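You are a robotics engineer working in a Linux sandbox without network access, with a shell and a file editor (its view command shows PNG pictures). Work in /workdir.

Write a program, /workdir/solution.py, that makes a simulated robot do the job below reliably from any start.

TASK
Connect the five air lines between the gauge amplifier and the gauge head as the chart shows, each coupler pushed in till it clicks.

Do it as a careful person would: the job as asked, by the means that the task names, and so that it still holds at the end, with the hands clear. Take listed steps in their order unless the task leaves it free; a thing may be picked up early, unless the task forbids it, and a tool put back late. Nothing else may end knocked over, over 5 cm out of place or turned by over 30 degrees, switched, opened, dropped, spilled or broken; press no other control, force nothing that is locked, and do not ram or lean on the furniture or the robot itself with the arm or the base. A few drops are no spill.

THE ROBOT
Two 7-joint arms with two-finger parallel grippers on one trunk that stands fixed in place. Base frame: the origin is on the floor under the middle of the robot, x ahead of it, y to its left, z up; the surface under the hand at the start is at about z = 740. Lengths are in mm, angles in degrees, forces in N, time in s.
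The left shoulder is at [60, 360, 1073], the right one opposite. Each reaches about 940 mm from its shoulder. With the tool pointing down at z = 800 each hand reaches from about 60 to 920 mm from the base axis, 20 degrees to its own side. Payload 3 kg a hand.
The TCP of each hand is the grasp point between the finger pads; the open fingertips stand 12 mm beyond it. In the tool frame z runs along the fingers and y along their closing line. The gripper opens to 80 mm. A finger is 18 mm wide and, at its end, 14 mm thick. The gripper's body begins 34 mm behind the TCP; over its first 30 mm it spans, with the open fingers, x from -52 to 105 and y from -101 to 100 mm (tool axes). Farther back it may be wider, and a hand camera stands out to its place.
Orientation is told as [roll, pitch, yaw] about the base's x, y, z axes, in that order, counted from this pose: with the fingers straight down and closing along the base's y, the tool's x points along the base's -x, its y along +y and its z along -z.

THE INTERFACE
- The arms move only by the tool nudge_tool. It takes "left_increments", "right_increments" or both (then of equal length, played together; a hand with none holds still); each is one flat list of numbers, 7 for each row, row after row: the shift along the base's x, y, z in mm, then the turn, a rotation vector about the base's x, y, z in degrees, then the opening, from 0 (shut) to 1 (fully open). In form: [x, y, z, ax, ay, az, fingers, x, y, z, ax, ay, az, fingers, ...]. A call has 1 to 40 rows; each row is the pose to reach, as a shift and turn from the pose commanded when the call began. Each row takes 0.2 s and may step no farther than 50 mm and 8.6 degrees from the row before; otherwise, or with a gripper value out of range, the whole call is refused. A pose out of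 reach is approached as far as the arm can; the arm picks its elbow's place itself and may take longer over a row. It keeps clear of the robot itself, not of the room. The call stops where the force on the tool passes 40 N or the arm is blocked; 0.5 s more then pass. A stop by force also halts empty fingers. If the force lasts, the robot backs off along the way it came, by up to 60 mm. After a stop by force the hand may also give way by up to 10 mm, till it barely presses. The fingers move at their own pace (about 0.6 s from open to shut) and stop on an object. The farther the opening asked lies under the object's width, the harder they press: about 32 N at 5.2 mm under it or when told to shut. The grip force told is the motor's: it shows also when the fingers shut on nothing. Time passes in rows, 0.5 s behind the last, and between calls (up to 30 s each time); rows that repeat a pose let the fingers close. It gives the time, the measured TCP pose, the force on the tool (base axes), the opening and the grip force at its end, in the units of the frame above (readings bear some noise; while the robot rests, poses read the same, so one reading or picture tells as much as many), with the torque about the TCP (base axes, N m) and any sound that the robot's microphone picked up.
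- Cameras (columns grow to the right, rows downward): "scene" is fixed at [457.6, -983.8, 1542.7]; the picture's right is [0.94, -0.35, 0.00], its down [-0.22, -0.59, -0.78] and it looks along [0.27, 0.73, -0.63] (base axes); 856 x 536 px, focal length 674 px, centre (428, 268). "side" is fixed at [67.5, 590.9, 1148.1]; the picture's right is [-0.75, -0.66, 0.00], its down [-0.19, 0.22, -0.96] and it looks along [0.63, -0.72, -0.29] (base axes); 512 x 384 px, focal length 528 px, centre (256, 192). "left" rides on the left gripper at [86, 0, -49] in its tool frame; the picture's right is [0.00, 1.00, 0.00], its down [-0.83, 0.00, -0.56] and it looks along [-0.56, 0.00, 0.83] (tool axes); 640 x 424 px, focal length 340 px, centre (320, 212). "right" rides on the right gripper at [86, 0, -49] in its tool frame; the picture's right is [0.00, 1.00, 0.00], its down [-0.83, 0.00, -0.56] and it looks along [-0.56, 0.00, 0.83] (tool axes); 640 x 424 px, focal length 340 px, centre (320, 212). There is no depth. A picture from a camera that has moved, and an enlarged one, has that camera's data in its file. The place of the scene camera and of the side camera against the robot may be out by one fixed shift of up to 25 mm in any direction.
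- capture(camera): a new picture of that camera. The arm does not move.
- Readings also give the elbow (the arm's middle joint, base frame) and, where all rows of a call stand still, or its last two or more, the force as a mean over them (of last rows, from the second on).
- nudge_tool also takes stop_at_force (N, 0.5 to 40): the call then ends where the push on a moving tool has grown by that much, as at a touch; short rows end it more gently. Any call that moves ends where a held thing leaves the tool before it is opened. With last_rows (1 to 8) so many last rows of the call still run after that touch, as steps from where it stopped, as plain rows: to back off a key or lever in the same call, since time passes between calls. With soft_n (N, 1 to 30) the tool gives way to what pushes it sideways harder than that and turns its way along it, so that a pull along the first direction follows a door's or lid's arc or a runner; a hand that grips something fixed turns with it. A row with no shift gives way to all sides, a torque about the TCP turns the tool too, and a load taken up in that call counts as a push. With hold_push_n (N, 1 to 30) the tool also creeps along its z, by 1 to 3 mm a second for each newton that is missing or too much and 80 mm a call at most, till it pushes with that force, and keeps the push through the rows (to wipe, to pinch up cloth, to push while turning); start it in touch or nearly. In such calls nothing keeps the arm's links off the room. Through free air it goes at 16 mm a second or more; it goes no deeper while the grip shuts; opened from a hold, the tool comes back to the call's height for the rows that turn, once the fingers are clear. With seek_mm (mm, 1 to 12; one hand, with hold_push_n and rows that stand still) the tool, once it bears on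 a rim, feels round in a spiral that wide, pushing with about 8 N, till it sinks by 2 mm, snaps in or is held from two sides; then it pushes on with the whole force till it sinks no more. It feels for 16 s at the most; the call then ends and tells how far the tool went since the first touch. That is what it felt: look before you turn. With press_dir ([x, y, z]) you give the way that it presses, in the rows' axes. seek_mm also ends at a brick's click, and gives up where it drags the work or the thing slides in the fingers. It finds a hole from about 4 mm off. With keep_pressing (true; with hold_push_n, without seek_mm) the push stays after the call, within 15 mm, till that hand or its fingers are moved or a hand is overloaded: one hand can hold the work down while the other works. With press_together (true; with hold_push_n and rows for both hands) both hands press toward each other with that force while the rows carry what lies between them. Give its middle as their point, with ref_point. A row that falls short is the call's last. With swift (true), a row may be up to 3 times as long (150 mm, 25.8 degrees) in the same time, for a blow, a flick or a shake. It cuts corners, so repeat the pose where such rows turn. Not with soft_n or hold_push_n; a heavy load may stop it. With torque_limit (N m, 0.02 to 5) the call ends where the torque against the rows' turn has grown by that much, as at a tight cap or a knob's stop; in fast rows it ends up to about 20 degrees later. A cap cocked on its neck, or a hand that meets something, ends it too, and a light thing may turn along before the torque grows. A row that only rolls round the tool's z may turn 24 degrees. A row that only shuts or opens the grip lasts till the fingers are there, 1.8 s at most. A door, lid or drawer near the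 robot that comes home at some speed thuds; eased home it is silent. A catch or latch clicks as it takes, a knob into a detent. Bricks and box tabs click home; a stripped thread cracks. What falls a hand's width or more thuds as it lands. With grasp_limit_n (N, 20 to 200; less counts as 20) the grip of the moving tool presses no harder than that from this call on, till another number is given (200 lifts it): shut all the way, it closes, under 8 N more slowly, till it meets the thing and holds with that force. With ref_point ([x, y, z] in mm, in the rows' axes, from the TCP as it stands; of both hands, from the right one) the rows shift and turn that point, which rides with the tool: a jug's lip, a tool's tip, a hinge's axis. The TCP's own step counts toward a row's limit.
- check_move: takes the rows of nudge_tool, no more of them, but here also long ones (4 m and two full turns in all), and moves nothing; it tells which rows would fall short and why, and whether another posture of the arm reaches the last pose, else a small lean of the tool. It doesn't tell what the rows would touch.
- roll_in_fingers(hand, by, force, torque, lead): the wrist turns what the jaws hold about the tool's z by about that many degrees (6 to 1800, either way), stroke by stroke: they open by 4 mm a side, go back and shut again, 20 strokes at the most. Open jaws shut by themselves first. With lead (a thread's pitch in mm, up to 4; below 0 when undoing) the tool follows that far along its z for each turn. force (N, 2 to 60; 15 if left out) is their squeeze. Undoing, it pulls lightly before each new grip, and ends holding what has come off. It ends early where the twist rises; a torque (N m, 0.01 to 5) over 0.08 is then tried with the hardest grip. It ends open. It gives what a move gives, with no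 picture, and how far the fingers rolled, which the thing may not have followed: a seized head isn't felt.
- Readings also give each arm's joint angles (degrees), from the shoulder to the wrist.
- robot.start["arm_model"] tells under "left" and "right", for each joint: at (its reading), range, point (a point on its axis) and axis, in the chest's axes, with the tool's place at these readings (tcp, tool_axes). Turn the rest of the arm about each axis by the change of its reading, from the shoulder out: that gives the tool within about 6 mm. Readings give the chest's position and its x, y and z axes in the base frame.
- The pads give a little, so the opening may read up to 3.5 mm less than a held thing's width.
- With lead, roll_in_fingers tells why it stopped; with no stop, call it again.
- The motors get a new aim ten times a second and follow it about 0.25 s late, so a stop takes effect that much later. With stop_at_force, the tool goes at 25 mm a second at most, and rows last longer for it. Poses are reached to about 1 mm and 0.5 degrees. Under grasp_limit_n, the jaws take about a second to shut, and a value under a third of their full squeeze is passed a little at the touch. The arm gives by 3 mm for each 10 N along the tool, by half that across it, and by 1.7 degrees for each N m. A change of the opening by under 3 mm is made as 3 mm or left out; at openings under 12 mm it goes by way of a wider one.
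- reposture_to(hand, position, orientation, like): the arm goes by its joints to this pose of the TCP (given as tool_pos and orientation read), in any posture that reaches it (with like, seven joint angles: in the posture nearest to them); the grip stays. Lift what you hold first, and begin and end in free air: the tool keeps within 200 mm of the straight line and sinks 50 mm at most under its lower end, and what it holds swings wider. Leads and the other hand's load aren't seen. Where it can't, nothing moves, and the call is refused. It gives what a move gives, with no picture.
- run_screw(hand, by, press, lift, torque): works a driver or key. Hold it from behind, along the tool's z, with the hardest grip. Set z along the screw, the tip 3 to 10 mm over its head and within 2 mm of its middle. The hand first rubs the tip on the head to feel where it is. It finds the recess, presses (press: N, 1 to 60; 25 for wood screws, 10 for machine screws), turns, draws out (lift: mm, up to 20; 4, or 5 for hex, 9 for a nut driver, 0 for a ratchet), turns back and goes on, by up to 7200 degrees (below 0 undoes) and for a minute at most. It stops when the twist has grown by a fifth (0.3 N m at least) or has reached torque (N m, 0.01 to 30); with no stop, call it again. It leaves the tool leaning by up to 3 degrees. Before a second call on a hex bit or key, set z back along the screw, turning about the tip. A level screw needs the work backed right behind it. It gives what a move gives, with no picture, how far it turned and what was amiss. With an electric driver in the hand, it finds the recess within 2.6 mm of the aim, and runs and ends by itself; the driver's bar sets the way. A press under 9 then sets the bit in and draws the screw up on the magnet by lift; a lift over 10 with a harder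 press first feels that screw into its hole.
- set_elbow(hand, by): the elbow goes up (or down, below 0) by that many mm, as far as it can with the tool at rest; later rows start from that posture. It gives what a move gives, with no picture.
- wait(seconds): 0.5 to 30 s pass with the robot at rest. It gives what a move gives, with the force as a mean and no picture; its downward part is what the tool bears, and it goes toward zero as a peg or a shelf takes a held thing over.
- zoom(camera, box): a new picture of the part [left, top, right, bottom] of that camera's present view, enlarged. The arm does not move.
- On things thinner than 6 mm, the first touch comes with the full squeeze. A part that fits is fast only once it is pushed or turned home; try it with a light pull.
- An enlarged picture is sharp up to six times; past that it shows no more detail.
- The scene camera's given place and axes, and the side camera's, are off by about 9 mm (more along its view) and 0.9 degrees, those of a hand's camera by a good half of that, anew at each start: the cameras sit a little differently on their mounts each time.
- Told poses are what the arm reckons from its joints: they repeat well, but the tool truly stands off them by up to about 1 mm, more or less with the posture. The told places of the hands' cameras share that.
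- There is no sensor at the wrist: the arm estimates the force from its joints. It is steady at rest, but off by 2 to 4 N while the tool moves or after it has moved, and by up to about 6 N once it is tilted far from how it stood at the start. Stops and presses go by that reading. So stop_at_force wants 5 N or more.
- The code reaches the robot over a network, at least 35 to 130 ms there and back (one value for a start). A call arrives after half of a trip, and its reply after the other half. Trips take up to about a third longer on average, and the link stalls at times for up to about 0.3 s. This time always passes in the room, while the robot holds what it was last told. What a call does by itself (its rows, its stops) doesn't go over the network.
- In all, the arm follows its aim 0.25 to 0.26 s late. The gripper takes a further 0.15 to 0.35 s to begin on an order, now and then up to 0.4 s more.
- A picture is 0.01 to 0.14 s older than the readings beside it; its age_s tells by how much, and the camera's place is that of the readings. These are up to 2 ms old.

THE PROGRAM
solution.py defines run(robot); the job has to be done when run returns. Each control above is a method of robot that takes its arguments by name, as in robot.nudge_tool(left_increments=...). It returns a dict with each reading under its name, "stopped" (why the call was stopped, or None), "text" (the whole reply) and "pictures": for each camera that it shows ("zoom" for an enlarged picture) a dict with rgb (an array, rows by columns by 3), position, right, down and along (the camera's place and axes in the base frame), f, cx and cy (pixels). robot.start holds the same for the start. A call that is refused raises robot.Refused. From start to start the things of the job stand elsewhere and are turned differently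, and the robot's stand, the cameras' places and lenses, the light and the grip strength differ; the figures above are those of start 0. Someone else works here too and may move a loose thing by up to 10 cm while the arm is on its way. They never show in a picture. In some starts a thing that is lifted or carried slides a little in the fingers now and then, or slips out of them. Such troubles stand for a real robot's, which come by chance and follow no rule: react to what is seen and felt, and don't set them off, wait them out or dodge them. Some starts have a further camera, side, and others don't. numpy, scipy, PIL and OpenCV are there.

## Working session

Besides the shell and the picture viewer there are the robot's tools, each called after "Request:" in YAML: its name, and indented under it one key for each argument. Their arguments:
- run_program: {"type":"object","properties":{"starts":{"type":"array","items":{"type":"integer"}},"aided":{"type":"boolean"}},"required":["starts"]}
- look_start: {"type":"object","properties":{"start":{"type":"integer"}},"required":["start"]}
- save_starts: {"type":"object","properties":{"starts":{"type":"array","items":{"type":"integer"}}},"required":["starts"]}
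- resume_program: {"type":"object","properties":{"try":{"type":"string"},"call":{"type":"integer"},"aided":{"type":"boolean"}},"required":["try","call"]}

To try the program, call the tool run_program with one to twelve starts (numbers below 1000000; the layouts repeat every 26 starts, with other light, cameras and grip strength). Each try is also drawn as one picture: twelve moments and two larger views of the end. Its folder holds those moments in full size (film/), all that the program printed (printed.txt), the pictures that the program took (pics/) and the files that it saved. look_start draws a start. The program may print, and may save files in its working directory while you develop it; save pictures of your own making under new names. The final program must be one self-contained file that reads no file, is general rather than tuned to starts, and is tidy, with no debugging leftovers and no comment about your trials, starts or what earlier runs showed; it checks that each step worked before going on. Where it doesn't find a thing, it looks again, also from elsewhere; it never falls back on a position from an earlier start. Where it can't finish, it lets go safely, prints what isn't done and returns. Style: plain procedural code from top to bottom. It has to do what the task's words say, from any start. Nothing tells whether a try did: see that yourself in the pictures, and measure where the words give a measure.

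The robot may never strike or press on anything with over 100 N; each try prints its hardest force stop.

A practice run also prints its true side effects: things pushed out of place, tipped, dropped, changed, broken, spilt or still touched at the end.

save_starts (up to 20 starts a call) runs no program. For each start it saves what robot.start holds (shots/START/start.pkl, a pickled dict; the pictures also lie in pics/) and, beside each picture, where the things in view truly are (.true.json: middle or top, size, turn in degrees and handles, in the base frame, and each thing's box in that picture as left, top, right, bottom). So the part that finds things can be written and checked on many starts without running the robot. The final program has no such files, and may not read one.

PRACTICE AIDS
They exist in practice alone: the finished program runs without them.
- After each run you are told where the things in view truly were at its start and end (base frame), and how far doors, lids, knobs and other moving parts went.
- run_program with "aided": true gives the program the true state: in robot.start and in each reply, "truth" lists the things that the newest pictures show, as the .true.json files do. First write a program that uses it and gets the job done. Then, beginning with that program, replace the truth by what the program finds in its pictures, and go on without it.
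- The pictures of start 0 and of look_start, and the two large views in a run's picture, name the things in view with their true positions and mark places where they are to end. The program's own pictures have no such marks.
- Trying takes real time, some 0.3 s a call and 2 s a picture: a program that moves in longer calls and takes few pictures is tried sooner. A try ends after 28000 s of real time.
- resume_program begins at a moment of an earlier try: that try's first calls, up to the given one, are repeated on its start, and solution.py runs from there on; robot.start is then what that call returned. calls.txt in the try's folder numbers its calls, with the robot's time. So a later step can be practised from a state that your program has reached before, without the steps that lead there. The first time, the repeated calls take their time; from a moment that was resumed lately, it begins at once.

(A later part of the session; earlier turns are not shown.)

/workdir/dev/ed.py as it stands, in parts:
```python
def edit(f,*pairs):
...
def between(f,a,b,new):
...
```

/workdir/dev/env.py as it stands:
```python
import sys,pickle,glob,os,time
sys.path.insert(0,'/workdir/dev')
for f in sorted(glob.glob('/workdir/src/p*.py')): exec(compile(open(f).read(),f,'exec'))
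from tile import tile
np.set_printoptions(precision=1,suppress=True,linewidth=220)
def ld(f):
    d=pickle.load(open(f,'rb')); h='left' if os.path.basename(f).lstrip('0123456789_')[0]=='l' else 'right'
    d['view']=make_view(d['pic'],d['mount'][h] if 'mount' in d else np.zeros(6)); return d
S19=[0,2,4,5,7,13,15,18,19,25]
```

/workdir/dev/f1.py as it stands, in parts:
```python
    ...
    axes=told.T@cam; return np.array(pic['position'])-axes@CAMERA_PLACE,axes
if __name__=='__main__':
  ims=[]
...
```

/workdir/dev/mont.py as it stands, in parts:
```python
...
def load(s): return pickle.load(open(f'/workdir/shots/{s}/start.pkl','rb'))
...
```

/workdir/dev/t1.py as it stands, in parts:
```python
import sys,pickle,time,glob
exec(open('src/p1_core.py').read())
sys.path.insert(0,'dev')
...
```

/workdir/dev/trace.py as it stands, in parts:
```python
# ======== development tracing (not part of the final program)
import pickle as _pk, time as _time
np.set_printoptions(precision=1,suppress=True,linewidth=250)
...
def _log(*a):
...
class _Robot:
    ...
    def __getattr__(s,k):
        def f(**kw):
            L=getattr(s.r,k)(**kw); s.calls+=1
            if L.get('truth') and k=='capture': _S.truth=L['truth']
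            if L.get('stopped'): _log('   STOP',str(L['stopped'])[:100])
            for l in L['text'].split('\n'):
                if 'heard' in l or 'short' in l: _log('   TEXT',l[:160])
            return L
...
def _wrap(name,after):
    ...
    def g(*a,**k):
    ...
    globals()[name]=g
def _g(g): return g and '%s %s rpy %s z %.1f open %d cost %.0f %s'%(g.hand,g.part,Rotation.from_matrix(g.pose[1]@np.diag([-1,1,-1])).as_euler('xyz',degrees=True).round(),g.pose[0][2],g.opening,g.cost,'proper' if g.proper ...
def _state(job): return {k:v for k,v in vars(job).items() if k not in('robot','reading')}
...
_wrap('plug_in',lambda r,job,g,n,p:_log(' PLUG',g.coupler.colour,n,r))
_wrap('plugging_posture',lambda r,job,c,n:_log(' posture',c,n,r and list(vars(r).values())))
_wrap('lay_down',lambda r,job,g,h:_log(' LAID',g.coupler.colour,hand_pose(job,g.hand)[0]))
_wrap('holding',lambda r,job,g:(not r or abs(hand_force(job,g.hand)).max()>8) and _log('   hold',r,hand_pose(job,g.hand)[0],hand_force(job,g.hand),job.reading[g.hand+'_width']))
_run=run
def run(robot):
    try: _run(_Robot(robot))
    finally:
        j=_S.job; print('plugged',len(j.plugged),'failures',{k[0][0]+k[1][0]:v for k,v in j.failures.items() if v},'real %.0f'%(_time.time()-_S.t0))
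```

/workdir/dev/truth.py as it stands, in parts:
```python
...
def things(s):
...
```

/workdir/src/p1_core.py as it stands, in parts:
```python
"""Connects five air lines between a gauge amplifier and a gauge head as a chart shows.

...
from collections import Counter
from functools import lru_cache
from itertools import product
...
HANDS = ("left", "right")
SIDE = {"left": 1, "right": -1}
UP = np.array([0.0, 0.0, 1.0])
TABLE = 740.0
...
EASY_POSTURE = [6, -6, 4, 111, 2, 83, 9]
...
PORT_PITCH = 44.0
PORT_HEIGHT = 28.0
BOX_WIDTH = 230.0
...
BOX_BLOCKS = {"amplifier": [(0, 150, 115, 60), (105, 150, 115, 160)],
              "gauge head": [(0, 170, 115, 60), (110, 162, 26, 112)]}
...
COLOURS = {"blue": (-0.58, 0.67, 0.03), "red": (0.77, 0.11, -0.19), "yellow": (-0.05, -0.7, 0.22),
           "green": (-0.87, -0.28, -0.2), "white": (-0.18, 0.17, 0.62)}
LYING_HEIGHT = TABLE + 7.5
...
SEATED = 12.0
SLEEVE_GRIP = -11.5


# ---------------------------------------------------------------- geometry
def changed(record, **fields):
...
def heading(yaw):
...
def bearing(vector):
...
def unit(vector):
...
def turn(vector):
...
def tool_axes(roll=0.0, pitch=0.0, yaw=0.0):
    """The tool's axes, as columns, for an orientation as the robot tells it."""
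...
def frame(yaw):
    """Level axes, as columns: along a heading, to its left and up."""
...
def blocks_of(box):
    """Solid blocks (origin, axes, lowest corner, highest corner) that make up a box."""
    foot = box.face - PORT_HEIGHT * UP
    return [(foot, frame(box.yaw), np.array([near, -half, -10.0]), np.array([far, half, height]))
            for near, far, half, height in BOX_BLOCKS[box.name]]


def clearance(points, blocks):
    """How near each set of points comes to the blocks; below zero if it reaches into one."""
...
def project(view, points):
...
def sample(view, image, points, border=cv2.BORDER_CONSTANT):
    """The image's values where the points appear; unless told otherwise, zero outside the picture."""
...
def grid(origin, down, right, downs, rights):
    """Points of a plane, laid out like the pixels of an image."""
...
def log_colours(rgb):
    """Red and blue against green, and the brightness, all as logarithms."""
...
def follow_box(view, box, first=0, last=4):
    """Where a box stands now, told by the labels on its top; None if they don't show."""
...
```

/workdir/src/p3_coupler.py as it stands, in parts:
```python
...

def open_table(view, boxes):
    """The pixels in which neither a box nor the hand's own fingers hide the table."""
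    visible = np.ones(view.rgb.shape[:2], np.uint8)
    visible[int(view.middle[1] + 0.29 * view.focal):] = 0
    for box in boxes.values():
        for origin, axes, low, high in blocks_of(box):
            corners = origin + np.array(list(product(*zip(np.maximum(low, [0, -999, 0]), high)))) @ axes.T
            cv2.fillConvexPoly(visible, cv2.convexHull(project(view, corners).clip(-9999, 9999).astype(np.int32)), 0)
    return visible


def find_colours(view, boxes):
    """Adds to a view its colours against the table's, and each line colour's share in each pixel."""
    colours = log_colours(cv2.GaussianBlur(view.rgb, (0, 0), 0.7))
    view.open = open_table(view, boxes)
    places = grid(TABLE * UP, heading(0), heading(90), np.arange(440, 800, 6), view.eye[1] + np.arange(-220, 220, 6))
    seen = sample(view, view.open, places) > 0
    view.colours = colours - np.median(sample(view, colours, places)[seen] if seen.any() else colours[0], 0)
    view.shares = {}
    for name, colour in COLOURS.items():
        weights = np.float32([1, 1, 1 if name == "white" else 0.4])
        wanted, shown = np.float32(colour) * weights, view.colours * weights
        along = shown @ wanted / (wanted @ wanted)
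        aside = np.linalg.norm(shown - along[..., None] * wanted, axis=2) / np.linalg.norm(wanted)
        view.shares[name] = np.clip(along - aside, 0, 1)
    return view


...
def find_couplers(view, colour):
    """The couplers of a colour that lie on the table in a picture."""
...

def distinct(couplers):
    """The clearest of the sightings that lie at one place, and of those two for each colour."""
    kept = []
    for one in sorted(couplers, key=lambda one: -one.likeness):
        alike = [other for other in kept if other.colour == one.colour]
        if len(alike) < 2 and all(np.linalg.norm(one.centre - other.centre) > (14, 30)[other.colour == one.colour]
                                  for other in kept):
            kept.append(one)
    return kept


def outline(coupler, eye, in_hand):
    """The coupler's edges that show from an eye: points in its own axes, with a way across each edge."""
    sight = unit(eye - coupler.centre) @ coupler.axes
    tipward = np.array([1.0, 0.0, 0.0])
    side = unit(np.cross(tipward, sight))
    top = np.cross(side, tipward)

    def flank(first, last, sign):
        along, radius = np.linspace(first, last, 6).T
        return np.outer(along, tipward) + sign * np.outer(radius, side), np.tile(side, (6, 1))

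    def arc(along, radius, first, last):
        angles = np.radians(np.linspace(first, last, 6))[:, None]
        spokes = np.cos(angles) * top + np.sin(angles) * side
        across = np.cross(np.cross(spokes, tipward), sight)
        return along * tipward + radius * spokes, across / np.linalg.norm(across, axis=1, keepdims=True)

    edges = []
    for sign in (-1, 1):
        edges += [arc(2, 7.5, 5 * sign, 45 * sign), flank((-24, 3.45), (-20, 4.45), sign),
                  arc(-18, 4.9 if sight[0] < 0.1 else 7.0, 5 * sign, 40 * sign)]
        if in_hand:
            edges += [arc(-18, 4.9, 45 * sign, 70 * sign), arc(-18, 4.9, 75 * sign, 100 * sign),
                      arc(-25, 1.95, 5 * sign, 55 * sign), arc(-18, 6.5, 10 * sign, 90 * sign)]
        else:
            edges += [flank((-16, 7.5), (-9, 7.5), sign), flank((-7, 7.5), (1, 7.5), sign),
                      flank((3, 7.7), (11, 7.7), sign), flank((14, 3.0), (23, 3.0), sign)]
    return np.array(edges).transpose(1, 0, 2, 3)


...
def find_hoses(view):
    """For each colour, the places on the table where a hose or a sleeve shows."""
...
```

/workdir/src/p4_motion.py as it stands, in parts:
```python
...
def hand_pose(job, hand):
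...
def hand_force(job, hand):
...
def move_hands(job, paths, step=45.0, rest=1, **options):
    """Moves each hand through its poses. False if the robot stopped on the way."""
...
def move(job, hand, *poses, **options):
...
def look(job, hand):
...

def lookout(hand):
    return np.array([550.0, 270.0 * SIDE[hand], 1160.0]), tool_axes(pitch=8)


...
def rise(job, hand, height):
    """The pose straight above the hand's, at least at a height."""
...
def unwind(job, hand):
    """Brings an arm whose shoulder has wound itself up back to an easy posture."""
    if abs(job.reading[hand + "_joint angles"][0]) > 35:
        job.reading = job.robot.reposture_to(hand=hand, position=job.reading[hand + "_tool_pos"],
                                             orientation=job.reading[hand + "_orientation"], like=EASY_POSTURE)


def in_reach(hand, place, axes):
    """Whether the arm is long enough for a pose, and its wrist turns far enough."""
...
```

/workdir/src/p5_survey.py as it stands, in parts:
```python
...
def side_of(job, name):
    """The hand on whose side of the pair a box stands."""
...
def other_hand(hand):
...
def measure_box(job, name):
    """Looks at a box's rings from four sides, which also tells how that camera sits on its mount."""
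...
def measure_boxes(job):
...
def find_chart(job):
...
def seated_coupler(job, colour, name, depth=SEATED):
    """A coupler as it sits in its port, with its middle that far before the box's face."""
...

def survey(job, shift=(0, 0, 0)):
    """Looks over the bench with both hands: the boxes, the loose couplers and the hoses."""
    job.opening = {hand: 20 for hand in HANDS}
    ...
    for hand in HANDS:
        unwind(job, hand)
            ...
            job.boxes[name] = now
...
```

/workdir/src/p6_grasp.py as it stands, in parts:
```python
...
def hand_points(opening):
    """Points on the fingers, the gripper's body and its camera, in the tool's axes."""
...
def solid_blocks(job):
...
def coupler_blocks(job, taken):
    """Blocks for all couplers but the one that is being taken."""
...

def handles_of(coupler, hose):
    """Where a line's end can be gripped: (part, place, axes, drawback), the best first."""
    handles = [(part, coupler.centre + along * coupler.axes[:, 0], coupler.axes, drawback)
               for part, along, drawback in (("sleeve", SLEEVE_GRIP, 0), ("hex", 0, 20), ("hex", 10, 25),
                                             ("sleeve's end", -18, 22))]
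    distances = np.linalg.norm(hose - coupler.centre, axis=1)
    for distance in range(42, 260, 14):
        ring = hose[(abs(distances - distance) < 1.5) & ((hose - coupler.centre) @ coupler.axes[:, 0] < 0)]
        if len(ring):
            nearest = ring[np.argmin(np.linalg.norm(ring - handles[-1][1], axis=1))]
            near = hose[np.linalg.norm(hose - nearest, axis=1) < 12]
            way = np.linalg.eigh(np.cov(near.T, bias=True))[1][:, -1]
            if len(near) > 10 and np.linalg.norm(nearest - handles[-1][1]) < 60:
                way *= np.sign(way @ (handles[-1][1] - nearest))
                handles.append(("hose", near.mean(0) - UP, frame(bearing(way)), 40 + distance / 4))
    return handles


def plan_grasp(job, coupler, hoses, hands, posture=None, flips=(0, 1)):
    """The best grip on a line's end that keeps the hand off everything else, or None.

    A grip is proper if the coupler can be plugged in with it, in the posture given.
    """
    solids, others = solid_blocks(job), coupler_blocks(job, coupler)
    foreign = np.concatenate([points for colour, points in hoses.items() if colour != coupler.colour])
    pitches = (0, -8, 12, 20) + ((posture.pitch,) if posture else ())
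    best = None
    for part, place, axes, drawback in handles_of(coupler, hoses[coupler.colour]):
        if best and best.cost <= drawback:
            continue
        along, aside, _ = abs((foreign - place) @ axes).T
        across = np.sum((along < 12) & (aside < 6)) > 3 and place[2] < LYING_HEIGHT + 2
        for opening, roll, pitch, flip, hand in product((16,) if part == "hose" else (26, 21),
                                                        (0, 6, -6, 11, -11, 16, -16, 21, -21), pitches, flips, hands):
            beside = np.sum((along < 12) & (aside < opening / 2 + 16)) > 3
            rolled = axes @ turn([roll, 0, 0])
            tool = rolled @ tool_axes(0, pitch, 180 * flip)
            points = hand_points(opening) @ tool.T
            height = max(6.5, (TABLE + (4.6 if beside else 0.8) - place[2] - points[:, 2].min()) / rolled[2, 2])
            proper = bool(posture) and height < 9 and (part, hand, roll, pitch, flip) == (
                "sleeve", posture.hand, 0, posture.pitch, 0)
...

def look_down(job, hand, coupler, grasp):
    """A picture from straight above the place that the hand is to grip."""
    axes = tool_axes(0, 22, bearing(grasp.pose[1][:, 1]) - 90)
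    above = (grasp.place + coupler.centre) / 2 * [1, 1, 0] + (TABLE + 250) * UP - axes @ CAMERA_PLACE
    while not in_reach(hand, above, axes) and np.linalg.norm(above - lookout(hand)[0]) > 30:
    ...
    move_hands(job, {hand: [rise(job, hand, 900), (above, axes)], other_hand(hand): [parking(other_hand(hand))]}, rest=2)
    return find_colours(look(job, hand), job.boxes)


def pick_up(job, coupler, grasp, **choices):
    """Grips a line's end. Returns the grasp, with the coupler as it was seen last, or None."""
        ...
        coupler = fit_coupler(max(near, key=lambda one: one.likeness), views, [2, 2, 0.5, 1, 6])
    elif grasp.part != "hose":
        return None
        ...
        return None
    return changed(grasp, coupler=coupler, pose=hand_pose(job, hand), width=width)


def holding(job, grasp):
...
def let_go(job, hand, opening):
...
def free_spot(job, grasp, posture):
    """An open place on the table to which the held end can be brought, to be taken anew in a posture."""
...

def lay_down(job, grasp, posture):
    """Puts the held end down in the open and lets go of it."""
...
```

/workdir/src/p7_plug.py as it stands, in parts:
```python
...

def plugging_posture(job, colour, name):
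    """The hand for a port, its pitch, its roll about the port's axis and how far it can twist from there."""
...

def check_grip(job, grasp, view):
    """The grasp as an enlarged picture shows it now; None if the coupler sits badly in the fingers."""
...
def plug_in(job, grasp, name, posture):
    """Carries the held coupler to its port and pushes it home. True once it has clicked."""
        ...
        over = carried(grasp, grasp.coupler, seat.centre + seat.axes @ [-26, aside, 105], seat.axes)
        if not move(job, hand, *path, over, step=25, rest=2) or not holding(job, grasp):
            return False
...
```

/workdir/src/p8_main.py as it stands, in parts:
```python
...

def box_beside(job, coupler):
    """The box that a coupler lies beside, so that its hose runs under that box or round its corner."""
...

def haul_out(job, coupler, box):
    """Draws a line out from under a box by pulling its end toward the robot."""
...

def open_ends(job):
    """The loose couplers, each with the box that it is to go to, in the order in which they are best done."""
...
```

View /workdir/dev/v/s1.png

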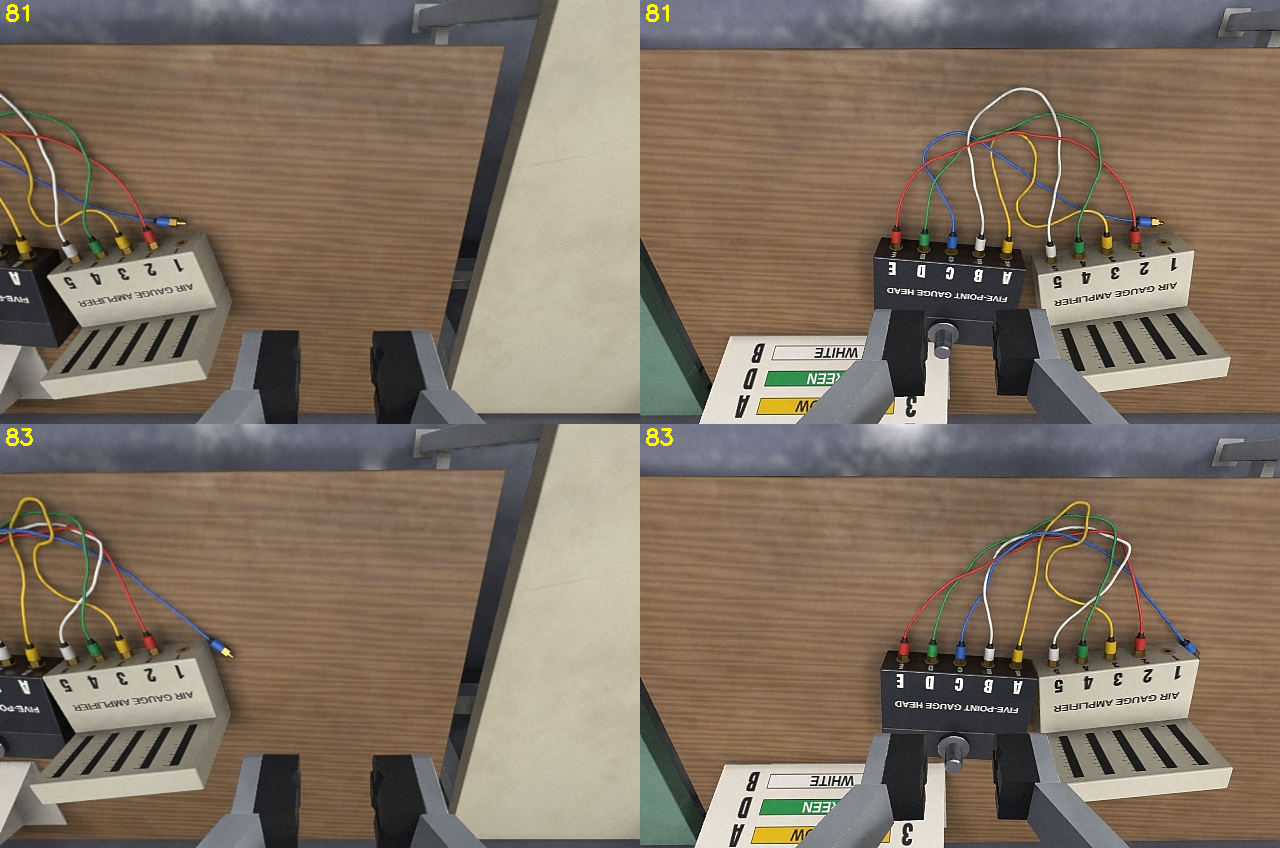

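```bash
cd /workdir; cat dev/q1.py | head -40; cat > /tmp/e.py <<'EOF'
exec(open('/workdir/dev/ed.py').read())
edit('p1_core.py',
("""    return [(foot, frame(box.yaw), np.array([near, -half, -10.0]), np.array([far, half, height]))
            for near, far, half, height in BOX_BLOCKS[box.name]]
""","""    return [(foot, frame(box.yaw), [near, -half, 0], [far, half, height])
            for near, far, half, height in BOX_BLOCKS[box.name]]
"""),
("SLEEVE_GRIP = -11.5\n","SLEEVE_GRIP = -11.5\nGENTLE = 13.0\n"))
between('p3_coupler.py','def open_table','    places = grid(TABLE','''def open_table(view, blocks):
    """The pixels in which neither a block nor the hand's own fingers hide the table."""
    visible = np.ones(view.rgb.shape[:2], np.uint8)
    visible[int(view.middle[1] + 0.29 * view.focal):] = 0
    for origin, axes, low, high in blocks:
        corners = origin + np.array(list(product(*zip(low, high)))) @ axes.T
        cv2.fillConvexPoly(visible, cv2.convexHull(project(view, corners).clip(-9999, 9999).astype(np.int32)), 0)
    return visible


def find_colours(view, blocks):
    """Adds to a view its colours against the table's, and each line colour's share in each pixel."""
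    colours = log_colours(cv2.GaussianBlur(view.rgb, (0, 0), 0.7))
    view.open = open_table(view, blocks)
''')
between('p3_coupler.py','def distinct','def outline','''def distinct(couplers, counts):
    """The clearest of the sightings that lie at one place, and of those no more than each colour's count."""
    kept = []
    for one in sorted(couplers, key=lambda one: -one.likeness):
        apart = all(np.linalg.norm(one.centre - other.centre) > (14, 30)[other.colour == one.colour] for other in kept)
        if apart and sum(other.colour == one.colour for other in kept) < counts[one.colour]:
            kept.append(one)
    return kept


''')
between('p5_survey.py','def survey',None,'''def fixtures(job):
    """Blocks for what hides the table: the boxes and the couplers that are plugged in."""
    seats = [seated_coupler(job, *end) for end in job.plugged]
    return ([block for box in job.boxes.values() for block in blocks_of(box)]
            + [(seat.centre, seat.axes, [-26, -9, -6], [12, 9, 6]) for seat in seats])


def shows_in_port(job, views, colour, name):
    """Whether a sleeve of the colour shows before its port."""
    seat = seated_coupler(job, colour, name)
    sleeves = np.array([[(along, aside + shift, 5) for along in (-14, -10, -6, -2) for aside in (-3, 0, 3)]
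                        for shift in range(-8, 9, 2)])
    return any(sample(view, view.shares[colour], seat.centre + sleeves @ seat.axes.T).mean(1).max() > 0.35
               for view in views)


def survey(job, shift):
    """Looks over the bench with both hands: the boxes, the plugged and the loose couplers, the hoses."""
    job.opening = {hand: 20 for hand in HANDS}
    move_hands(job, {hand: [rise(job, hand, 920), lookout(hand, *shift)] for hand in HANDS}, rest=2)
    for hand in HANDS:
        unwind(job, hand)
    views = {hand: look(job, hand) for hand in HANDS}
    for name, box in job.boxes.items():
        now = follow_box(views[side_of(job, name)], box)
        if now and (np.linalg.norm(now.face - box.face) > 6 or abs(now.yaw - box.yaw) > 2.5):
            job.boxes[name] = now
    views = [find_colours(view, fixtures(job)) for view in views.values()]
    job.plugged = [end for end in job.clicked if shows_in_port(job, views, *end)]
    counts = Counter({colour: 2 for colour in COLOURS}) - Counter(colour for colour, _ in job.plugged)
    job.couplers = distinct([one for view in views for colour in counts for one in find_couplers(view, colour)], counts)
    hoses = [find_hoses(view) for view in views]
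    job.hoses = {colour: np.concatenate([own[colour][own[colour][:, 1] * SIDE[hand] > -20]
                                         for hand, own in zip(HANDS, hoses)]) for colour in COLOURS}
    return views
''')
edit('p4_motion.py',('''def lookout(hand):
    return np.array([550.0, 270.0 * SIDE[hand], 1160.0]), tool_axes(pitch=8)''','''def lookout(hand, ahead=0, outward=0):
    return np.array([550.0 + ahead, (270.0 + outward) * SIDE[hand], 1160.0]), tool_axes(pitch=8)'''))
edit('p6_grasp.py',("find_colours(look(job, hand), job.boxes)","find_colours(look(job, hand), fixtures(job))"))
between('p7_plug.py','def plugging_posture','def check_grip','''def plugging_posture(job, coupler, name):
    """The hand for a port, its pitch, its roll about the port's axis and how far it can twist from there."""
    seat, own = seated_coupler(job, coupler.colour, name), side_of(job, name)
    solids, others = solid_blocks(job), coupler_blocks(job, coupler)

    def fits(posture):
        for roll in posture.roll + posture.twist * np.array([-1, 0, 1]):
            rolled = seat.axes @ turn([roll, 0, 0])
            tcp, tool = seat.centre + rolled @ [SLEEVE_GRIP + 2, 0, 6.5], rolled @ tool_axes(pitch=posture.pitch)
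            points = tcp + hand_points(16) @ tool.T
            if not (in_reach(posture.hand, tcp, tool) and points[:, 2].min() > TABLE + 12
                    and clearance(points, solids) > 2.5 and clearance(points, others) > 5):
                return False
        return True

    postures = [Record(hand=hand, pitch=pitch, roll=roll, twist=twist) for hand, pitch, roll, twist
                in product(HANDS, (-8, -15, -21), range(-21, 22, 3), (12, 9, 6, 3))]
    postures.sort(key=lambda one: 20 * (one.hand != own) + (one.pitch + 8) ** 2 / 16 + abs(one.roll) - 4 * one.twist)
    return next(filter(fits, postures), None)


''')
EOF
python3 /tmp/e.py; cat dev/truth.py | head -30; cat shots/1/*.true.json | head -c 1500; ls shots/1
```

```text
exec(open('/workdir/dev/env.py').read())
J=Record(**pickle.load(open('runs/021_start23/001_survey.pkl','rb'))['job'])
def show(J):
    print([ (lambda p:p and (p.hand[0],p.pitch,p.roll,p.twist))(plugging_posture(J,c,n)) for n in ('amplifier','gauge head') for c in sorted(COLOURS,key=lambda c:J.chart.ports[c][n])])
show(J)
for s in S19:
    if s==2: continue
    J.boxes=ld(f'runs/019_start{s}/rC.pkl')['boxes']; print(s,end=' '); show(J)
for f in sorted(glob.glob('runs/021_start23/*port.pkl')):
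    d=pickle.load(open(f,'rb')); v=d['views'][0]; c,n=d['end']; b=d['job']['boxes'][n]; i=J.chart.ports[c][n]
    r=follow_box(v,b,max(i-1,0),min(i+1,4)); print(f[-12:],r and (r.face-b.face,r.yaw-b.yaw),len(measure_rings(v,b,8,[i])))
tile([pickle.load(open(f'runs/021_start23/{k}_port.pkl','rb'))['views'][0].rgb[...,::-1] for k in ('023','032','064','018')],2,'dev/v/c1.png')
import json,glob
def things(s):
    th={}
    for f in glob.glob(f'/workdir/shots/{s}/pics/*.true.json'):
        for t in json.load(open(f))['things']:
            th[(t['name'],tuple(t['centre']))]=t
    return list(th.values())
pics
start.pklcat: 'shots/1/*.true.json': No such file or directory
```

```bash
cd /workdir; cat > dev/syn.py <<'EOF'
from env import *
from truth import things
J0=pickle.load(open('/workdir/runs/022_start23/001_survey.pkl','rb'))['job']
def syn(s):
    T=things(s); job=Record(**J0); job.boxes={}; job.plugged=[]; job.clicked=[]; job.failures=Counter()
    job.chart=changed(job.chart,block=(np.array([2000,0,0.]),np.eye(3),[0,0,0],[1,1,1]))
    for t in T:
        if t['name'] in('gauge head','gauge amplifier'):
            n=t['name'] if 'head' in t['name'] else 'amplifier'
            yaw=(t['yaw']+90+90)%180-90; c=np.array(t['centre'],float)
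            face=c-heading(yaw)*(85.5 if 'head' in n else 76.5); face[2]=768+(c[2]-(795 if 'head' in n else 819.5))*1.8
            job.boxes[n]=Record(name=n,face=face,yaw=yaw,slope=0.0,z=c[2])
    job.couplers=[]; job.hoses={}
    for c in COLOURS:
        cs=sorted([t for t in T if t['name']==c+' coupler'],key=lambda t:t['centre'][1])
        for t in cs:
            y=(t['yaw']+90)%180
            left=t['centre'][1]==cs[-1]['centre'][1] if len(cs)>1 else t['centre'][1]>0
            job.couplers.append(Record(colour=c,centre=np.array(t['centre'][:2]+[LYING_HEIGHT],float),axes=frame(y if left else y-180),likeness=1))
        E=[o for o in job.couplers if o.colour==c]
        if len(E)==2:
            t=np.linspace(0,1,700)[:,None]; a,b=E; p=[a.centre,a.centre-185*a.axes[:,0],b.centre-185*b.axes[:,0],b.centre]
            P=(1-t)**3*p[0]+3*t*(1-t)**2*p[1]+3*t*t*(1-t)*p[2]+t**3*p[3]; P[:,2]=743
            P=np.concatenate([P+[1,0,0],P-[1,0,0]])
            job.hoses[c]=P[clearance(P[:,None],[k for b in job.boxes.values() for k in blocks_of(b)])>3]
        else: job.hoses[c]=np.zeros((0,3))
    return job
if __name__=='__main__':
    for s in range(26):
        J=syn(s)
        if len(J.boxes)<2: print(s,'boxes',list(J.boxes)); continue
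        J.couplers=[]; out=[]
        for n in ('amplifier','gauge head'):
            for c in sorted(COLOURS,key=lambda c:J.chart.ports[c][n]):
                J.plugged=[(k,m) for k in COLOURS for m in J.boxes if k!=c]
                p=plugging_posture(J,Record(colour=c,centre=np.zeros(3)),n)
                out.append('None' if not p else '.' if (p.hand==side_of(J,n),p.pitch,p.roll,p.twist)==(True,-8,0,12) else '%s%d/%d/%d'%(p.hand[0],p.pitch,p.roll,p.twist))
        print(s,[(b.face[:2].round(),round(b.yaw),b.z) for b in J.boxes.values()].__str__().replace('array',''),*out)
EOF
cd dev; python3 syn.py
```

```text
0 boxes ['amplifier']
1 boxes ['gauge head']
2 boxes ['gauge head']
3 boxes ['gauge head']
4 boxes ['gauge head']
5 boxes ['amplifier']
6 boxes ['amplifier']
7 boxes ['amplifier']
8 boxes ['gauge head']
9 boxes ['gauge head']
10 boxes []
11 boxes ['amplifier']
12 boxes ['gauge head']
13 boxes []
14 boxes ['amplifier']
15 boxes ['gauge head']
16 boxes ['gauge head']
17 boxes ['gauge head']
18 boxes ['amplifier']
19 boxes ['gauge head']
20 boxes ['gauge head']
21 boxes ['gauge head']
22 boxes ['amplifier']
23 boxes ['gauge head']
24 boxes ['gauge head']
25 boxes []
```

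```bash
cd /workdir; cat > dev/q2.py <<'EOF'
from env import *
J=Record(**pickle.load(open('/workdir/runs/022_start23/001_survey.pkl','rb'))['job'])
def show(s):
    J.couplers=[]; out=[]
    for n in ('amplifier','gauge head'):
        for c in sorted(COLOURS,key=lambda c:J.chart.ports[c][n]):
            J.plugged=[(k,m) for k in COLOURS for m in J.boxes if k!=c]
            p=plugging_posture(J,Record(colour=c,centre=np.zeros(3)),n)
            out.append('None' if not p else '.' if (p.hand==side_of(J,n),p.pitch,p.roll,p.twist)==(True,-8,0,12) else '%s%d/%d/%d'%(p.hand[0],p.pitch,p.roll,p.twist))
    print(s,[(*J.boxes[n].face.round().tolist(),round(J.boxes[n].yaw)) for n in ('amplifier','gauge head')],*out)
show(23)
for s in S19:
    if s==2: continue
    J.boxes=ld(f'/workdir/runs/019_start{s}/rC.pkl')['boxes']; show(s)
EOF
cd dev; python3 q2.py
```

```text
23 [(808.0, 79.0, 768.0, 12), (755.0, -175.0, 768.0, 1)] . . . l-15/-12/9 l-15/-12/6 . . . . .
0 [(777.0, -34.0, 772.0, 11), (772.0, -283.0, 768.0, -6)] . . l-15/-3/12 r-15/-6/12 r-15/-6/12 r-15/0/12 . . . .
4 [(731.0, 132.0, 768.0, 4), (718.0, -138.0, 772.0, -8)] . . . . l-15/-9/12 r-15/0/12 . . . .
5 [(780.0, 79.0, 772.0, 1), (740.0, -185.0, 769.0, 1)] . . . l-15/-6/12 l-15/-6/12 . . . . .
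7 [(726.0, 99.0, 768.0, -2), (705.0, -162.0, 773.0, -2)] . . . l-21/0/12 l-15/-9/12 . . . . .
13 [(779.0, 190.0, 768.0, 3), (768.0, -74.0, 772.0, 1)] . . . l-15/-9/12 l-15/-9/12 . . . . .
15 [(742.0, 112.0, 772.0, 10), (741.0, -136.0, 768.0, 0)] . . . l-15/-6/12 l-15/-6/12 . . . . .
18 [(789.0, 81.0, 767.0, 16), (765.0, -184.0, 767.0, -8)] . . . l-15/-12/9 l-15/-12/9 . . . . .
19 [(719.0, 27.0, 768.0, -2), (702.0, -234.0, 771.0, 0)] . . . l-21/0/12 l-21/0/12 . . . . .
25 [(763.0, 74.0, 773.0, 15), (741.0, -186.0, 767.0, 0)] . . . l-15/-9/9 l-15/-9/12 . . . . .
```

```bash
cd /workdir; cat > /tmp/e.py <<'EOF'
exec(open('/workdir/dev/ed.py').read())
between('p6_grasp.py','def handles_of','def look_down','''def handles_of(coupler, hose):
    """Where a line's end can be gripped, with the openings that suit each place and its drawback."""
    handles = [Record(part=part, place=coupler.centre + along * coupler.axes[:, 0], axes=coupler.axes @ frame(skew),
                      openings=openings, drawback=drawback)
               for part, along, skew, openings, drawback in COUPLER_HANDLES]
    distances = np.linalg.norm(hose - coupler.centre, axis=1)
    last = coupler.centre - 20 * coupler.axes[:, 0]
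    for distance in range(42, 260, 14):
        ring = hose[(abs(distances - distance) < 1.5) & ((hose - coupler.centre) @ coupler.axes[:, 0] < 0)]
        if len(ring):
            nearest = ring[np.argmin(np.linalg.norm(ring - last, axis=1))]
            near = hose[np.linalg.norm(hose - nearest, axis=1) < 12]
            if len(near) > 10 and np.linalg.norm(nearest - last) < 60:
                way = np.linalg.eigh(np.cov(near.T))[1][:, -1]
                yaw, last = bearing(way * (way @ (last - nearest))), near.mean(0)
                handles += [Record(part="hose", place=last - UP, axes=frame(yaw + skew), openings=(16 + abs(skew) // 4,),
                                   drawback=50 + distance / 4 + abs(skew) / 3) for skew in (0, 35, -35)]
    return sorted(handles, key=lambda handle: handle.drawback)


def plan_grasp(job, coupler, hoses, hands, posture=None, flips=(0, 1)):
    """The best grip on a line's end that keeps the hand off everything else, or None.

    A grip is proper if the coupler can be plugged in with it, in the posture given.
    """
    solids, others = solid_blocks(job), coupler_blocks(job, coupler)
    foreign = np.concatenate([points for colour, points in hoses.items() if colour != coupler.colour])
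    pitches = (0, -8, 12, 20) + ((posture.pitch,) if posture else ())
    best = None
    for handle in handles_of(coupler, hoses[coupler.colour]):
        if best and best.cost <= handle.drawback:
            break
        along, aside, _ = abs((foreign - handle.place) @ handle.axes).T
        across = np.sum((along < 12) & (aside < 6)) > 3 and handle.place[2] < LYING_HEIGHT + 2
        for opening, roll, pitch, flip, hand in product(handle.openings, (0, 6, -6, 11, -11, 16, -16, 21, -21),
                                                        pitches, flips, hands):
            beside = np.sum((along < 12) & (aside < opening / 2 + 16)) > 3
            rolled = handle.axes @ turn([roll, 0, 0])
            tool = rolled @ tool_axes(0, pitch, 180 * flip)
            points = hand_points(opening) @ tool.T
            lowest = TABLE + (4.6 if beside else 0.8)
            height = max(6.5, (lowest - handle.place[2] - points[:, 2].min()) / rolled[2, 2])
            proper = bool(posture) and height < 9 and (handle.part, hand, roll, pitch, flip) == (
                "sleeve", posture.hand, 0, posture.pitch, 0)
            cost = (handle.drawback + 50 * across + 12 * (not proper) + abs(roll) + abs(pitch) / 8 + 8 * flip
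                    + 3 * (opening != handle.openings[0]) + 2 * (height - 6.5) + 5 * (hand != hands[0]))
            if height > (11.4 if handle.part == "hose" else 13.5) or (best and best.cost <= cost):
                continue
            tcp = handle.place + height * rolled[:, 2]
            if in_reach(hand, tcp, tool) and clearance(tcp + points, solids) > 4 and clearance(tcp + points, others) > 3:
                best = Record(hand=hand, pose=(tcp, tool), opening=opening, handle=handle, proper=proper, cost=cost)
    return best


''')
edit('p6_grasp.py',("grasp.place","grasp.handle.place"),("grasp.part","grasp.handle.part"),
("""    return changed(grasp, coupler=coupler, pose=hand_pose(job, hand), width=width)""",
"""    return changed(grasp, coupler=changed(coupler, axes=grasp.handle.axes), pose=hand_pose(job, hand), width=width)"""))
between('p6_grasp.py','def lay_down',None,'''def trailing_spot(grasp):
    """The hand's pose that pulls a hose away from the boxes, with its coupler trailing behind."""
    tcp, tool = grasp.pose
    tcp = tcp - 40 * grasp.handle.axes[:, 0]
    return tcp - np.clip(tcp[0] - 470, 0, 90) * heading(0), tool


def lay_down(job, grasp, posture):
    """Puts the held end down in the open or, if its hose is caught, back where it was, and lets go of it."""
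    hand = grasp.hand
    spot = trailing_spot(grasp) if grasp.handle.part == "hose" else free_spot(job, grasp, posture)
    height = 15 if grasp.handle.part == "hose" else 30
    for tcp, tool in (spot or grasp.pose, grasp.pose):
        place, axes = hand_pose(job, hand)
        lifted = place + max(tcp[2] + height - place[2], 0) * UP + 10 * unit((tcp - place) * [1, 1, 0] + 0.01)
        if move(job, hand, (lifted, axes), (tcp + height * UP, tool), step=20, stop_at_force=GENTLE):
            break
        if not holding(job, grasp):
            break
    place, axes = hand_pose(job, hand)
    if holding(job, grasp):
        move(job, hand, (place + (tcp[2] + 1 - place[2]) * UP, axes), step=5, stop_at_force=10)
    let_go(job, hand, grasp.opening)
''')
edit('p1_core.py',("GENTLE = 13.0\n",'''# The grips on a coupler: the part, how far from the middle and how much askew, the openings, the drawback.
COUPLER_HANDLES = [("sleeve", SLEEVE_GRIP, 0, (26, 21), 0), ("hex", 0, 0, (26, 21), 20), ("boot", -18, 0, (26, 21), 22),
                   ("hex", 10, 0, (26, 21), 25), ("body", -8, 25, (31,), 35), ("body", -8, -25, (31,), 35),
                   ("body", -8, 45, (42,), 48), ("body", -8, -45, (42,), 48)]
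# A pull on a hose that neither shifts a box nor draws a coupler out of its port.
GENTLE = 13.0
'''))
edit('p7_plug.py',("if not move(job, hand, *path, over, step=25, rest=2) or not holding(job, grasp):","if not move(job, hand, *path, over, step=20, rest=2, stop_at_force=GENTLE) or not holding(job, grasp):"))
edit('p4_motion.py',('''        job.reading = job.robot.reposture_to(hand=hand, position=job.reading[hand + "_tool_pos"],
                                             orientation=job.reading[hand + "_orientation"], like=EASY_POSTURE)''',
'''        with suppress(job.robot.Refused):
            job.reading = job.robot.reposture_to(hand=hand, position=job.reading[hand + "_tool_pos"],
                                                 orientation=job.reading[hand + "_orientation"], like=EASY_POSTURE)'''))
edit('p1_core.py',("from functools","from contextlib import suppress\nfrom functools"))
between('p5_survey.py','def survey',None,'''def look_over(job, ahead, outward):
    """Pictures of the bench from both hands; brings the boxes' poses up to date."""
    job.opening = {hand: 20 for hand in HANDS}
    move_hands(job, {hand: [rise(job, hand, 920), lookout(hand, ahead, outward)] for hand in HANDS}, rest=2)
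    for hand in HANDS:
        unwind(job, hand)
    views = {hand: look(job, hand) for hand in HANDS}
    for name, box in job.boxes.items():
        now = follow_box(views[side_of(job, name)], box)
        if now and (np.linalg.norm(now.face - box.face) > 6 or abs(now.yaw - box.yaw) > 2.5):
            job.boxes[name] = now
    return [find_colours(view, fixtures(job)) for view in views.values()]


def survey(job):
    """Finds the plugged couplers, the loose ones and the hoses; looks from further places till all ten are seen."""
    views, found = [], []
    for ahead, outward in ((0, 0), (-70, -110), (70, 120), (110, -120)):
        views += look_over(job, ahead, outward)
        job.plugged = [end for end in job.clicked if shows_in_port(job, views, *end)]
        counts = Counter(2 * list(COLOURS)) - Counter(colour for colour, _ in job.plugged)
        found += [one for view in views[-2:] for colour in counts for one in find_couplers(view, colour)]
        job.couplers = distinct(found, counts)
        if len(job.plugged) + len(job.couplers) == 10:
            break
    job.clicked = list(job.plugged)
    hoses = [find_hoses(view) for view in views[:2]]
    job.hoses = {colour: np.concatenate([own[colour][own[colour][:, 1] * SIDE[hand] > -20]
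                                         for hand, own in zip(HANDS, hoses)]) for colour in COLOURS}
    return views
''')
between('p8_main.py','def box_beside','def haul_out','''def trapped_end(job, box):
    """The coupler beside a box that stands on its hose, or None."""
    if box.face[2] + abs(box.slope) * 2 * PORT_PITCH < TABLE + PORT_HEIGHT + 2.3:
        return None
    outward = SIDE[side_of(job, box.name)] * heading(box.yaw + 90)
    beside = [one for one in job.couplers if (one.centre - box.face) @ outward > BOX_WIDTH / 2
              and clearance(one.centre - np.outer(np.arange(25, 260, 10), one.axes[:, 0]), blocks_of(box)) < 3]
    return max(beside, key=lambda one: one.centre[0], default=None)


''')
between('p8_main.py','def open_ends',None,'''def free_lines(job):
    """Hauls out the lines on which a box stands."""
    for name in list(job.boxes) * 3:
        coupler = trapped_end(job, job.boxes[name])
        if coupler:
            haul_out(job, coupler, job.boxes[name])
            look_over(job, 0, 0)
            measure_box(job, name)
            survey(job)


def hemmed_in(job, coupler):
    """Whether a coupler lies so near to a box that the hand can't take it squarely."""
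    points = [SLEEVE_GRIP, 0, 6.5] + hand_points(26) @ tool_axes(pitch=-8).T
    return clearance(coupler.centre + points @ coupler.axes.T, solid_blocks(job)) < 8


def next_end(job):
    """The loose coupler that is best taken next and the box that it is to go to, or None.

    A line that is begun is finished first; then the space before the boxes is cleared, the nearest line first.
    """
    ends = []
    for colour in COLOURS:
        names = sorted((name for name in job.boxes if (colour, name) not in job.plugged),
                       key=lambda name: job.boxes[name].face[1])
        loose = sorted((one for one in job.couplers if one.colour == colour), key=lambda one: one.centre[1])
        begun = len(names) == 1
        if len(loose) < len(names):
            names = [names[int(one.axes[1, 0] > 0)] for one in loose]
        for coupler, name in zip(loose, names):
            nearness = max(one.centre[0] for one in loose) + 0.1 * coupler.centre[0]
            urgency = 1000 * begun + 500 * hemmed_in(job, coupler) + nearness - 500 * max(job.tries[colour, name] - 2, 0)
            if job.tries[colour, name] < 8:
                ends.append((urgency, coupler, name))
    return max(ends, key=lambda end: end[0])[1:] if ends else None


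def work_on(job, coupler, name):
    """Plugs a coupler in, or else moves it to where it can be taken properly."""
    job.tries[coupler.colour, name] += 1
    posture = plugging_posture(job, coupler, name)
    grasp = posture and plan_grasp(job, coupler, job.hoses, [posture.hand, other_hand(posture.hand)], posture)
    grasp = grasp and pick_up(job, coupler, grasp, posture=posture)
    if grasp and grasp.proper and plug_in(job, grasp, name, posture):
        job.clicked.append((coupler.colour, name))
        job.plugged.append((coupler.colour, name))
        let_go(job, grasp.hand, 24)
    elif grasp:
        lay_down(job, grasp, posture)


def clear_hands(job):
    """Sets down whatever a hand still holds and takes both hands up and away."""
    for hand in HANDS:
        if job.opening[hand] == 0:
            place, axes = hand_pose(job, hand)
            move(job, hand, (place + (LYING_HEIGHT + 8 - place[2]) * UP, axes), step=5, stop_at_force=10)
            let_go(job, hand, 26)
    move_hands(job, {hand: [rise(job, hand, 920), lookout(hand)] for hand in HANDS})


def run(robot):
    job = Record(robot=robot, reading=robot.start, opening={hand: 80 for hand in HANDS}, snaps=0,
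                 mount={hand: np.zeros(6) for hand in HANDS}, clicked=[], plugged=[], tries=Counter())
    try:
        measure_boxes(job)
        job.chart = find_chart(job)
        survey(job)
        free_lines(job)
        while end := next_end(job):
            work_on(job, *end)
            survey(job)
    except (Unfinished, robot.Refused) as trouble:
        print("Stopped early:", trouble)
    clear_hands(job)
    for colour, name in product(COLOURS, BOX_BLOCKS):
        if (colour, name) not in job.plugged:
            print(f"Not done: the {colour} line is not connected to the {name}.")
''')
s=open('/workdir/dev/trace.py').read()
s=s.replace("g.hand,g.part,","g.hand,g.handle.part,").replace("lambda r,job,c,n:_log(' posture',c,n,","lambda r,job,c,n:_log(' posture',c.colour,n,")
s=s.replace("'failures',{k[0][0]+k[1][0]:v for k,v in j.failures.items() if v}","'tries',{k[0][0]+k[1][0]:v for k,v in j.tries.items() if v>1}")
s=s.replace("""_wrap('holding',lambda r,job,g:(not r or abs(hand_force(job,g.hand)).max()>8) and""","""_wrap('haul_out',lambda r,job,c,b:_log(' HAULED',c.colour))
_wrap('holding',lambda r,job,g:(not r or abs(hand_force(job,g.hand)).max()>8 and sys._getframe(2).f_code.co_name!='push_home') and""").replace("import pickle as _pk,","import sys,pickle as _pk,")
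s=s.replace("""_log('   STOP',str(L['stopped'])[:100])""","""_log('   STOP call',s.calls,str(L['stopped'])[:100],[(np.array(L[h+'_tool_pos']),np.array(L[h+'_contact_force'])) for h in HANDS if h+'_increments' in kw])""")
open('/workdir/dev/trace.py','w').write(s)
EOF
python3 /tmp/e.py; ./mk.sh dev/trace.py; python3 -m pyflakes solution.py 2>&1 | head
cat > dev/q3.py <<'EOF'
from env import *
for f in ['022_start0/001','022_start0/004','022_start0/081','022_start0/083','022_start0/012','022_start1/001','022_start15/001','022_start15/005','022_start23/001','022_start23/035']:
    d=pickle.load(open('/workdir/runs/%s_survey.pkl'%f,'rb')); job=Record(**d['job']); job.clicked=job.plugged; job.tries=Counter()
    V=[find_colours(v,fixtures(job)) for v in d['views']]
    look_over=lambda *a: V
    t=time.time(); survey(job)
    print(f,len(job.plugged),len(job.couplers),'trapped',[(lambda c:c and c.colour)(trapped_end(job,b)) for b in job.boxes.values()],'%.1fs'%(time.time()-t),'lik',min(c.likeness for c in job.couplers).round(2))
    for c in job.couplers:
        if hemmed_in(job,c):
            t=time.time(); g=plan_grasp(job,c,job.hoses,['left','right'] if c.axes[1,0]>0 else ['right','left'],Record(hand='left',pitch=-8))
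            print('    hemmed',c.colour,c.centre,g and (g.hand,g.handle.part,g.handle.place,g.opening,round(g.cost)),'%.1fs'%(time.time()-t))
    e=next_end(job); print('    next',e[0].colour,e[1])
EOF
cd dev; python3 q3.py
```

```text
python3.13: No module named pyflakesTraceback (most recent call last):
  File "/workdir/dev/q3.py", line 6, in <module>
    t=time.time(); survey(job)
                   ~~~~~~^^^^^
  File "/workdir/src/p5_survey.py", line 111, in survey
    views += look_over(job, ahead, outward)
             ~~~~~~~~~^^^^^^^^^^^^^^^^^^^^^
  File "/workdir/src/p5_survey.py", line 96, in look_over
    move_hands(job, {hand: [rise(job, hand, 920), lookout(hand, ahead, outward)] for hand in HANDS}, rest=2)
                            ~~~~^^^^^^^^^^^^^^^^
  File "/workdir/src/p4_motion.py", line 96, in rise
    place, axes = hand_pose(job, hand)
                  ~~~~~~~~~^^^^^^^^^^^
  File "/workdir/src/p4_motion.py", line 6, in hand_pose
    return np.array(job.reading[hand + "_tool_pos"], float), tool_axes(*job.reading[hand + "_orientation"])
                    ^^^^^^^^^^^
AttributeError: 'types.SimpleNamespace' object has no attribute 'reading'
```

```bash
cd /workdir/dev; sed -i 's/^    look_over=lambda \*a: V/    survey.__globals__["look_over"]=lambda *a: V/' q3.py; python3 q3.py
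```

```text
022_start0/001 0 10 trapped [None, 'yellow'] 0.6s lik 0.83
    hemmed yellow [808.9 215.4 747.5] ('left', 'sleeve', array([805.9, 204.3, 747.5]), 26, 1) 0.0s
    hemmed blue [691.3  59.2 747.5] ('left', 'sleeve', array([692.8,  47.8, 747.5]), 26, 38) 0.1s
    next yellow amplifier
022_start0/004 0 10 trapped [None, None] 0.6s lik 0.86
    hemmed blue [727.   61.  747.5] None 0.5s
    next blue amplifier
022_start0/081 9 1 trapped [None, None] 0.2s lik 0.9
    hemmed blue [730.5  29.5 747.5] ('right', 'hose', array([ 670.5, -141.3,  742. ]), 16, 121) 0.4s
    next blue amplifier
022_start0/083 9 1 trapped [None, None] 0.2s lik 0.71
    hemmed blue [734.3 106.9 747.5] ('left', 'hose', array([685.2,  58.7, 742. ]), 24, 100) 0.3s
    next blue amplifier
022_start0/012 1 9 trapped [None, None] 0.5s lik 0.45
    hemmed blue [751.1  94.2 747.5] None 0.1s
    next blue amplifier
022_start1/001 0 10 trapped [None, None] 0.6s lik 0.77
    hemmed yellow [ 642.5 -185.5  747.5] ('right', 'boot', array([ 642.5, -167.5,  747.5]), 21, 55) 0.1s
    hemmed white [593.2 215.4 747.5] ('left', 'sleeve', array([591.7, 204. , 747.5]), 26, 20) 0.0s
    next yellow gauge head
022_start15/001 0 10 trapped ['yellow', None] 0.4s lik 0.68
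    hemmed yellow [ 678.1 -175.3  747.5] ('right', 'sleeve', array([ 679.6, -163.9,  747.5]), 26, 41) 0.1s
    hemmed blue [ 635.8 -207.6  747.5] ('right', 'sleeve', array([ 634.3, -196.2,  747.5]), 26, 17) 0.0s
    next yellow gauge head
022_start15/005 0 10 trapped [None, None] 0.4s lik 0.76
    hemmed yellow [ 682.9 -157.4  747.5] ('right', 'sleeve', array([ 679.9, -146.3,  747.5]), 26, 41) 0.1s
    hemmed blue [ 635.6 -208.1  747.5] ('right', 'sleeve', array([ 634.1, -196.7,  747.5]), 26, 17) 0.0s
    next yellow gauge head
022_start23/001 0 10 trapped [None, None] 0.4s lik 0.72
    hemmed white [694.4 112.6 747.5] ('left', 'boot', array([696.7,  94.7, 747.5]), 26, 34) 0.1s
    next white amplifier
022_start23/035 6 4 trapped [None, None] 0.2s lik 0.73
    next blue amplifier
```

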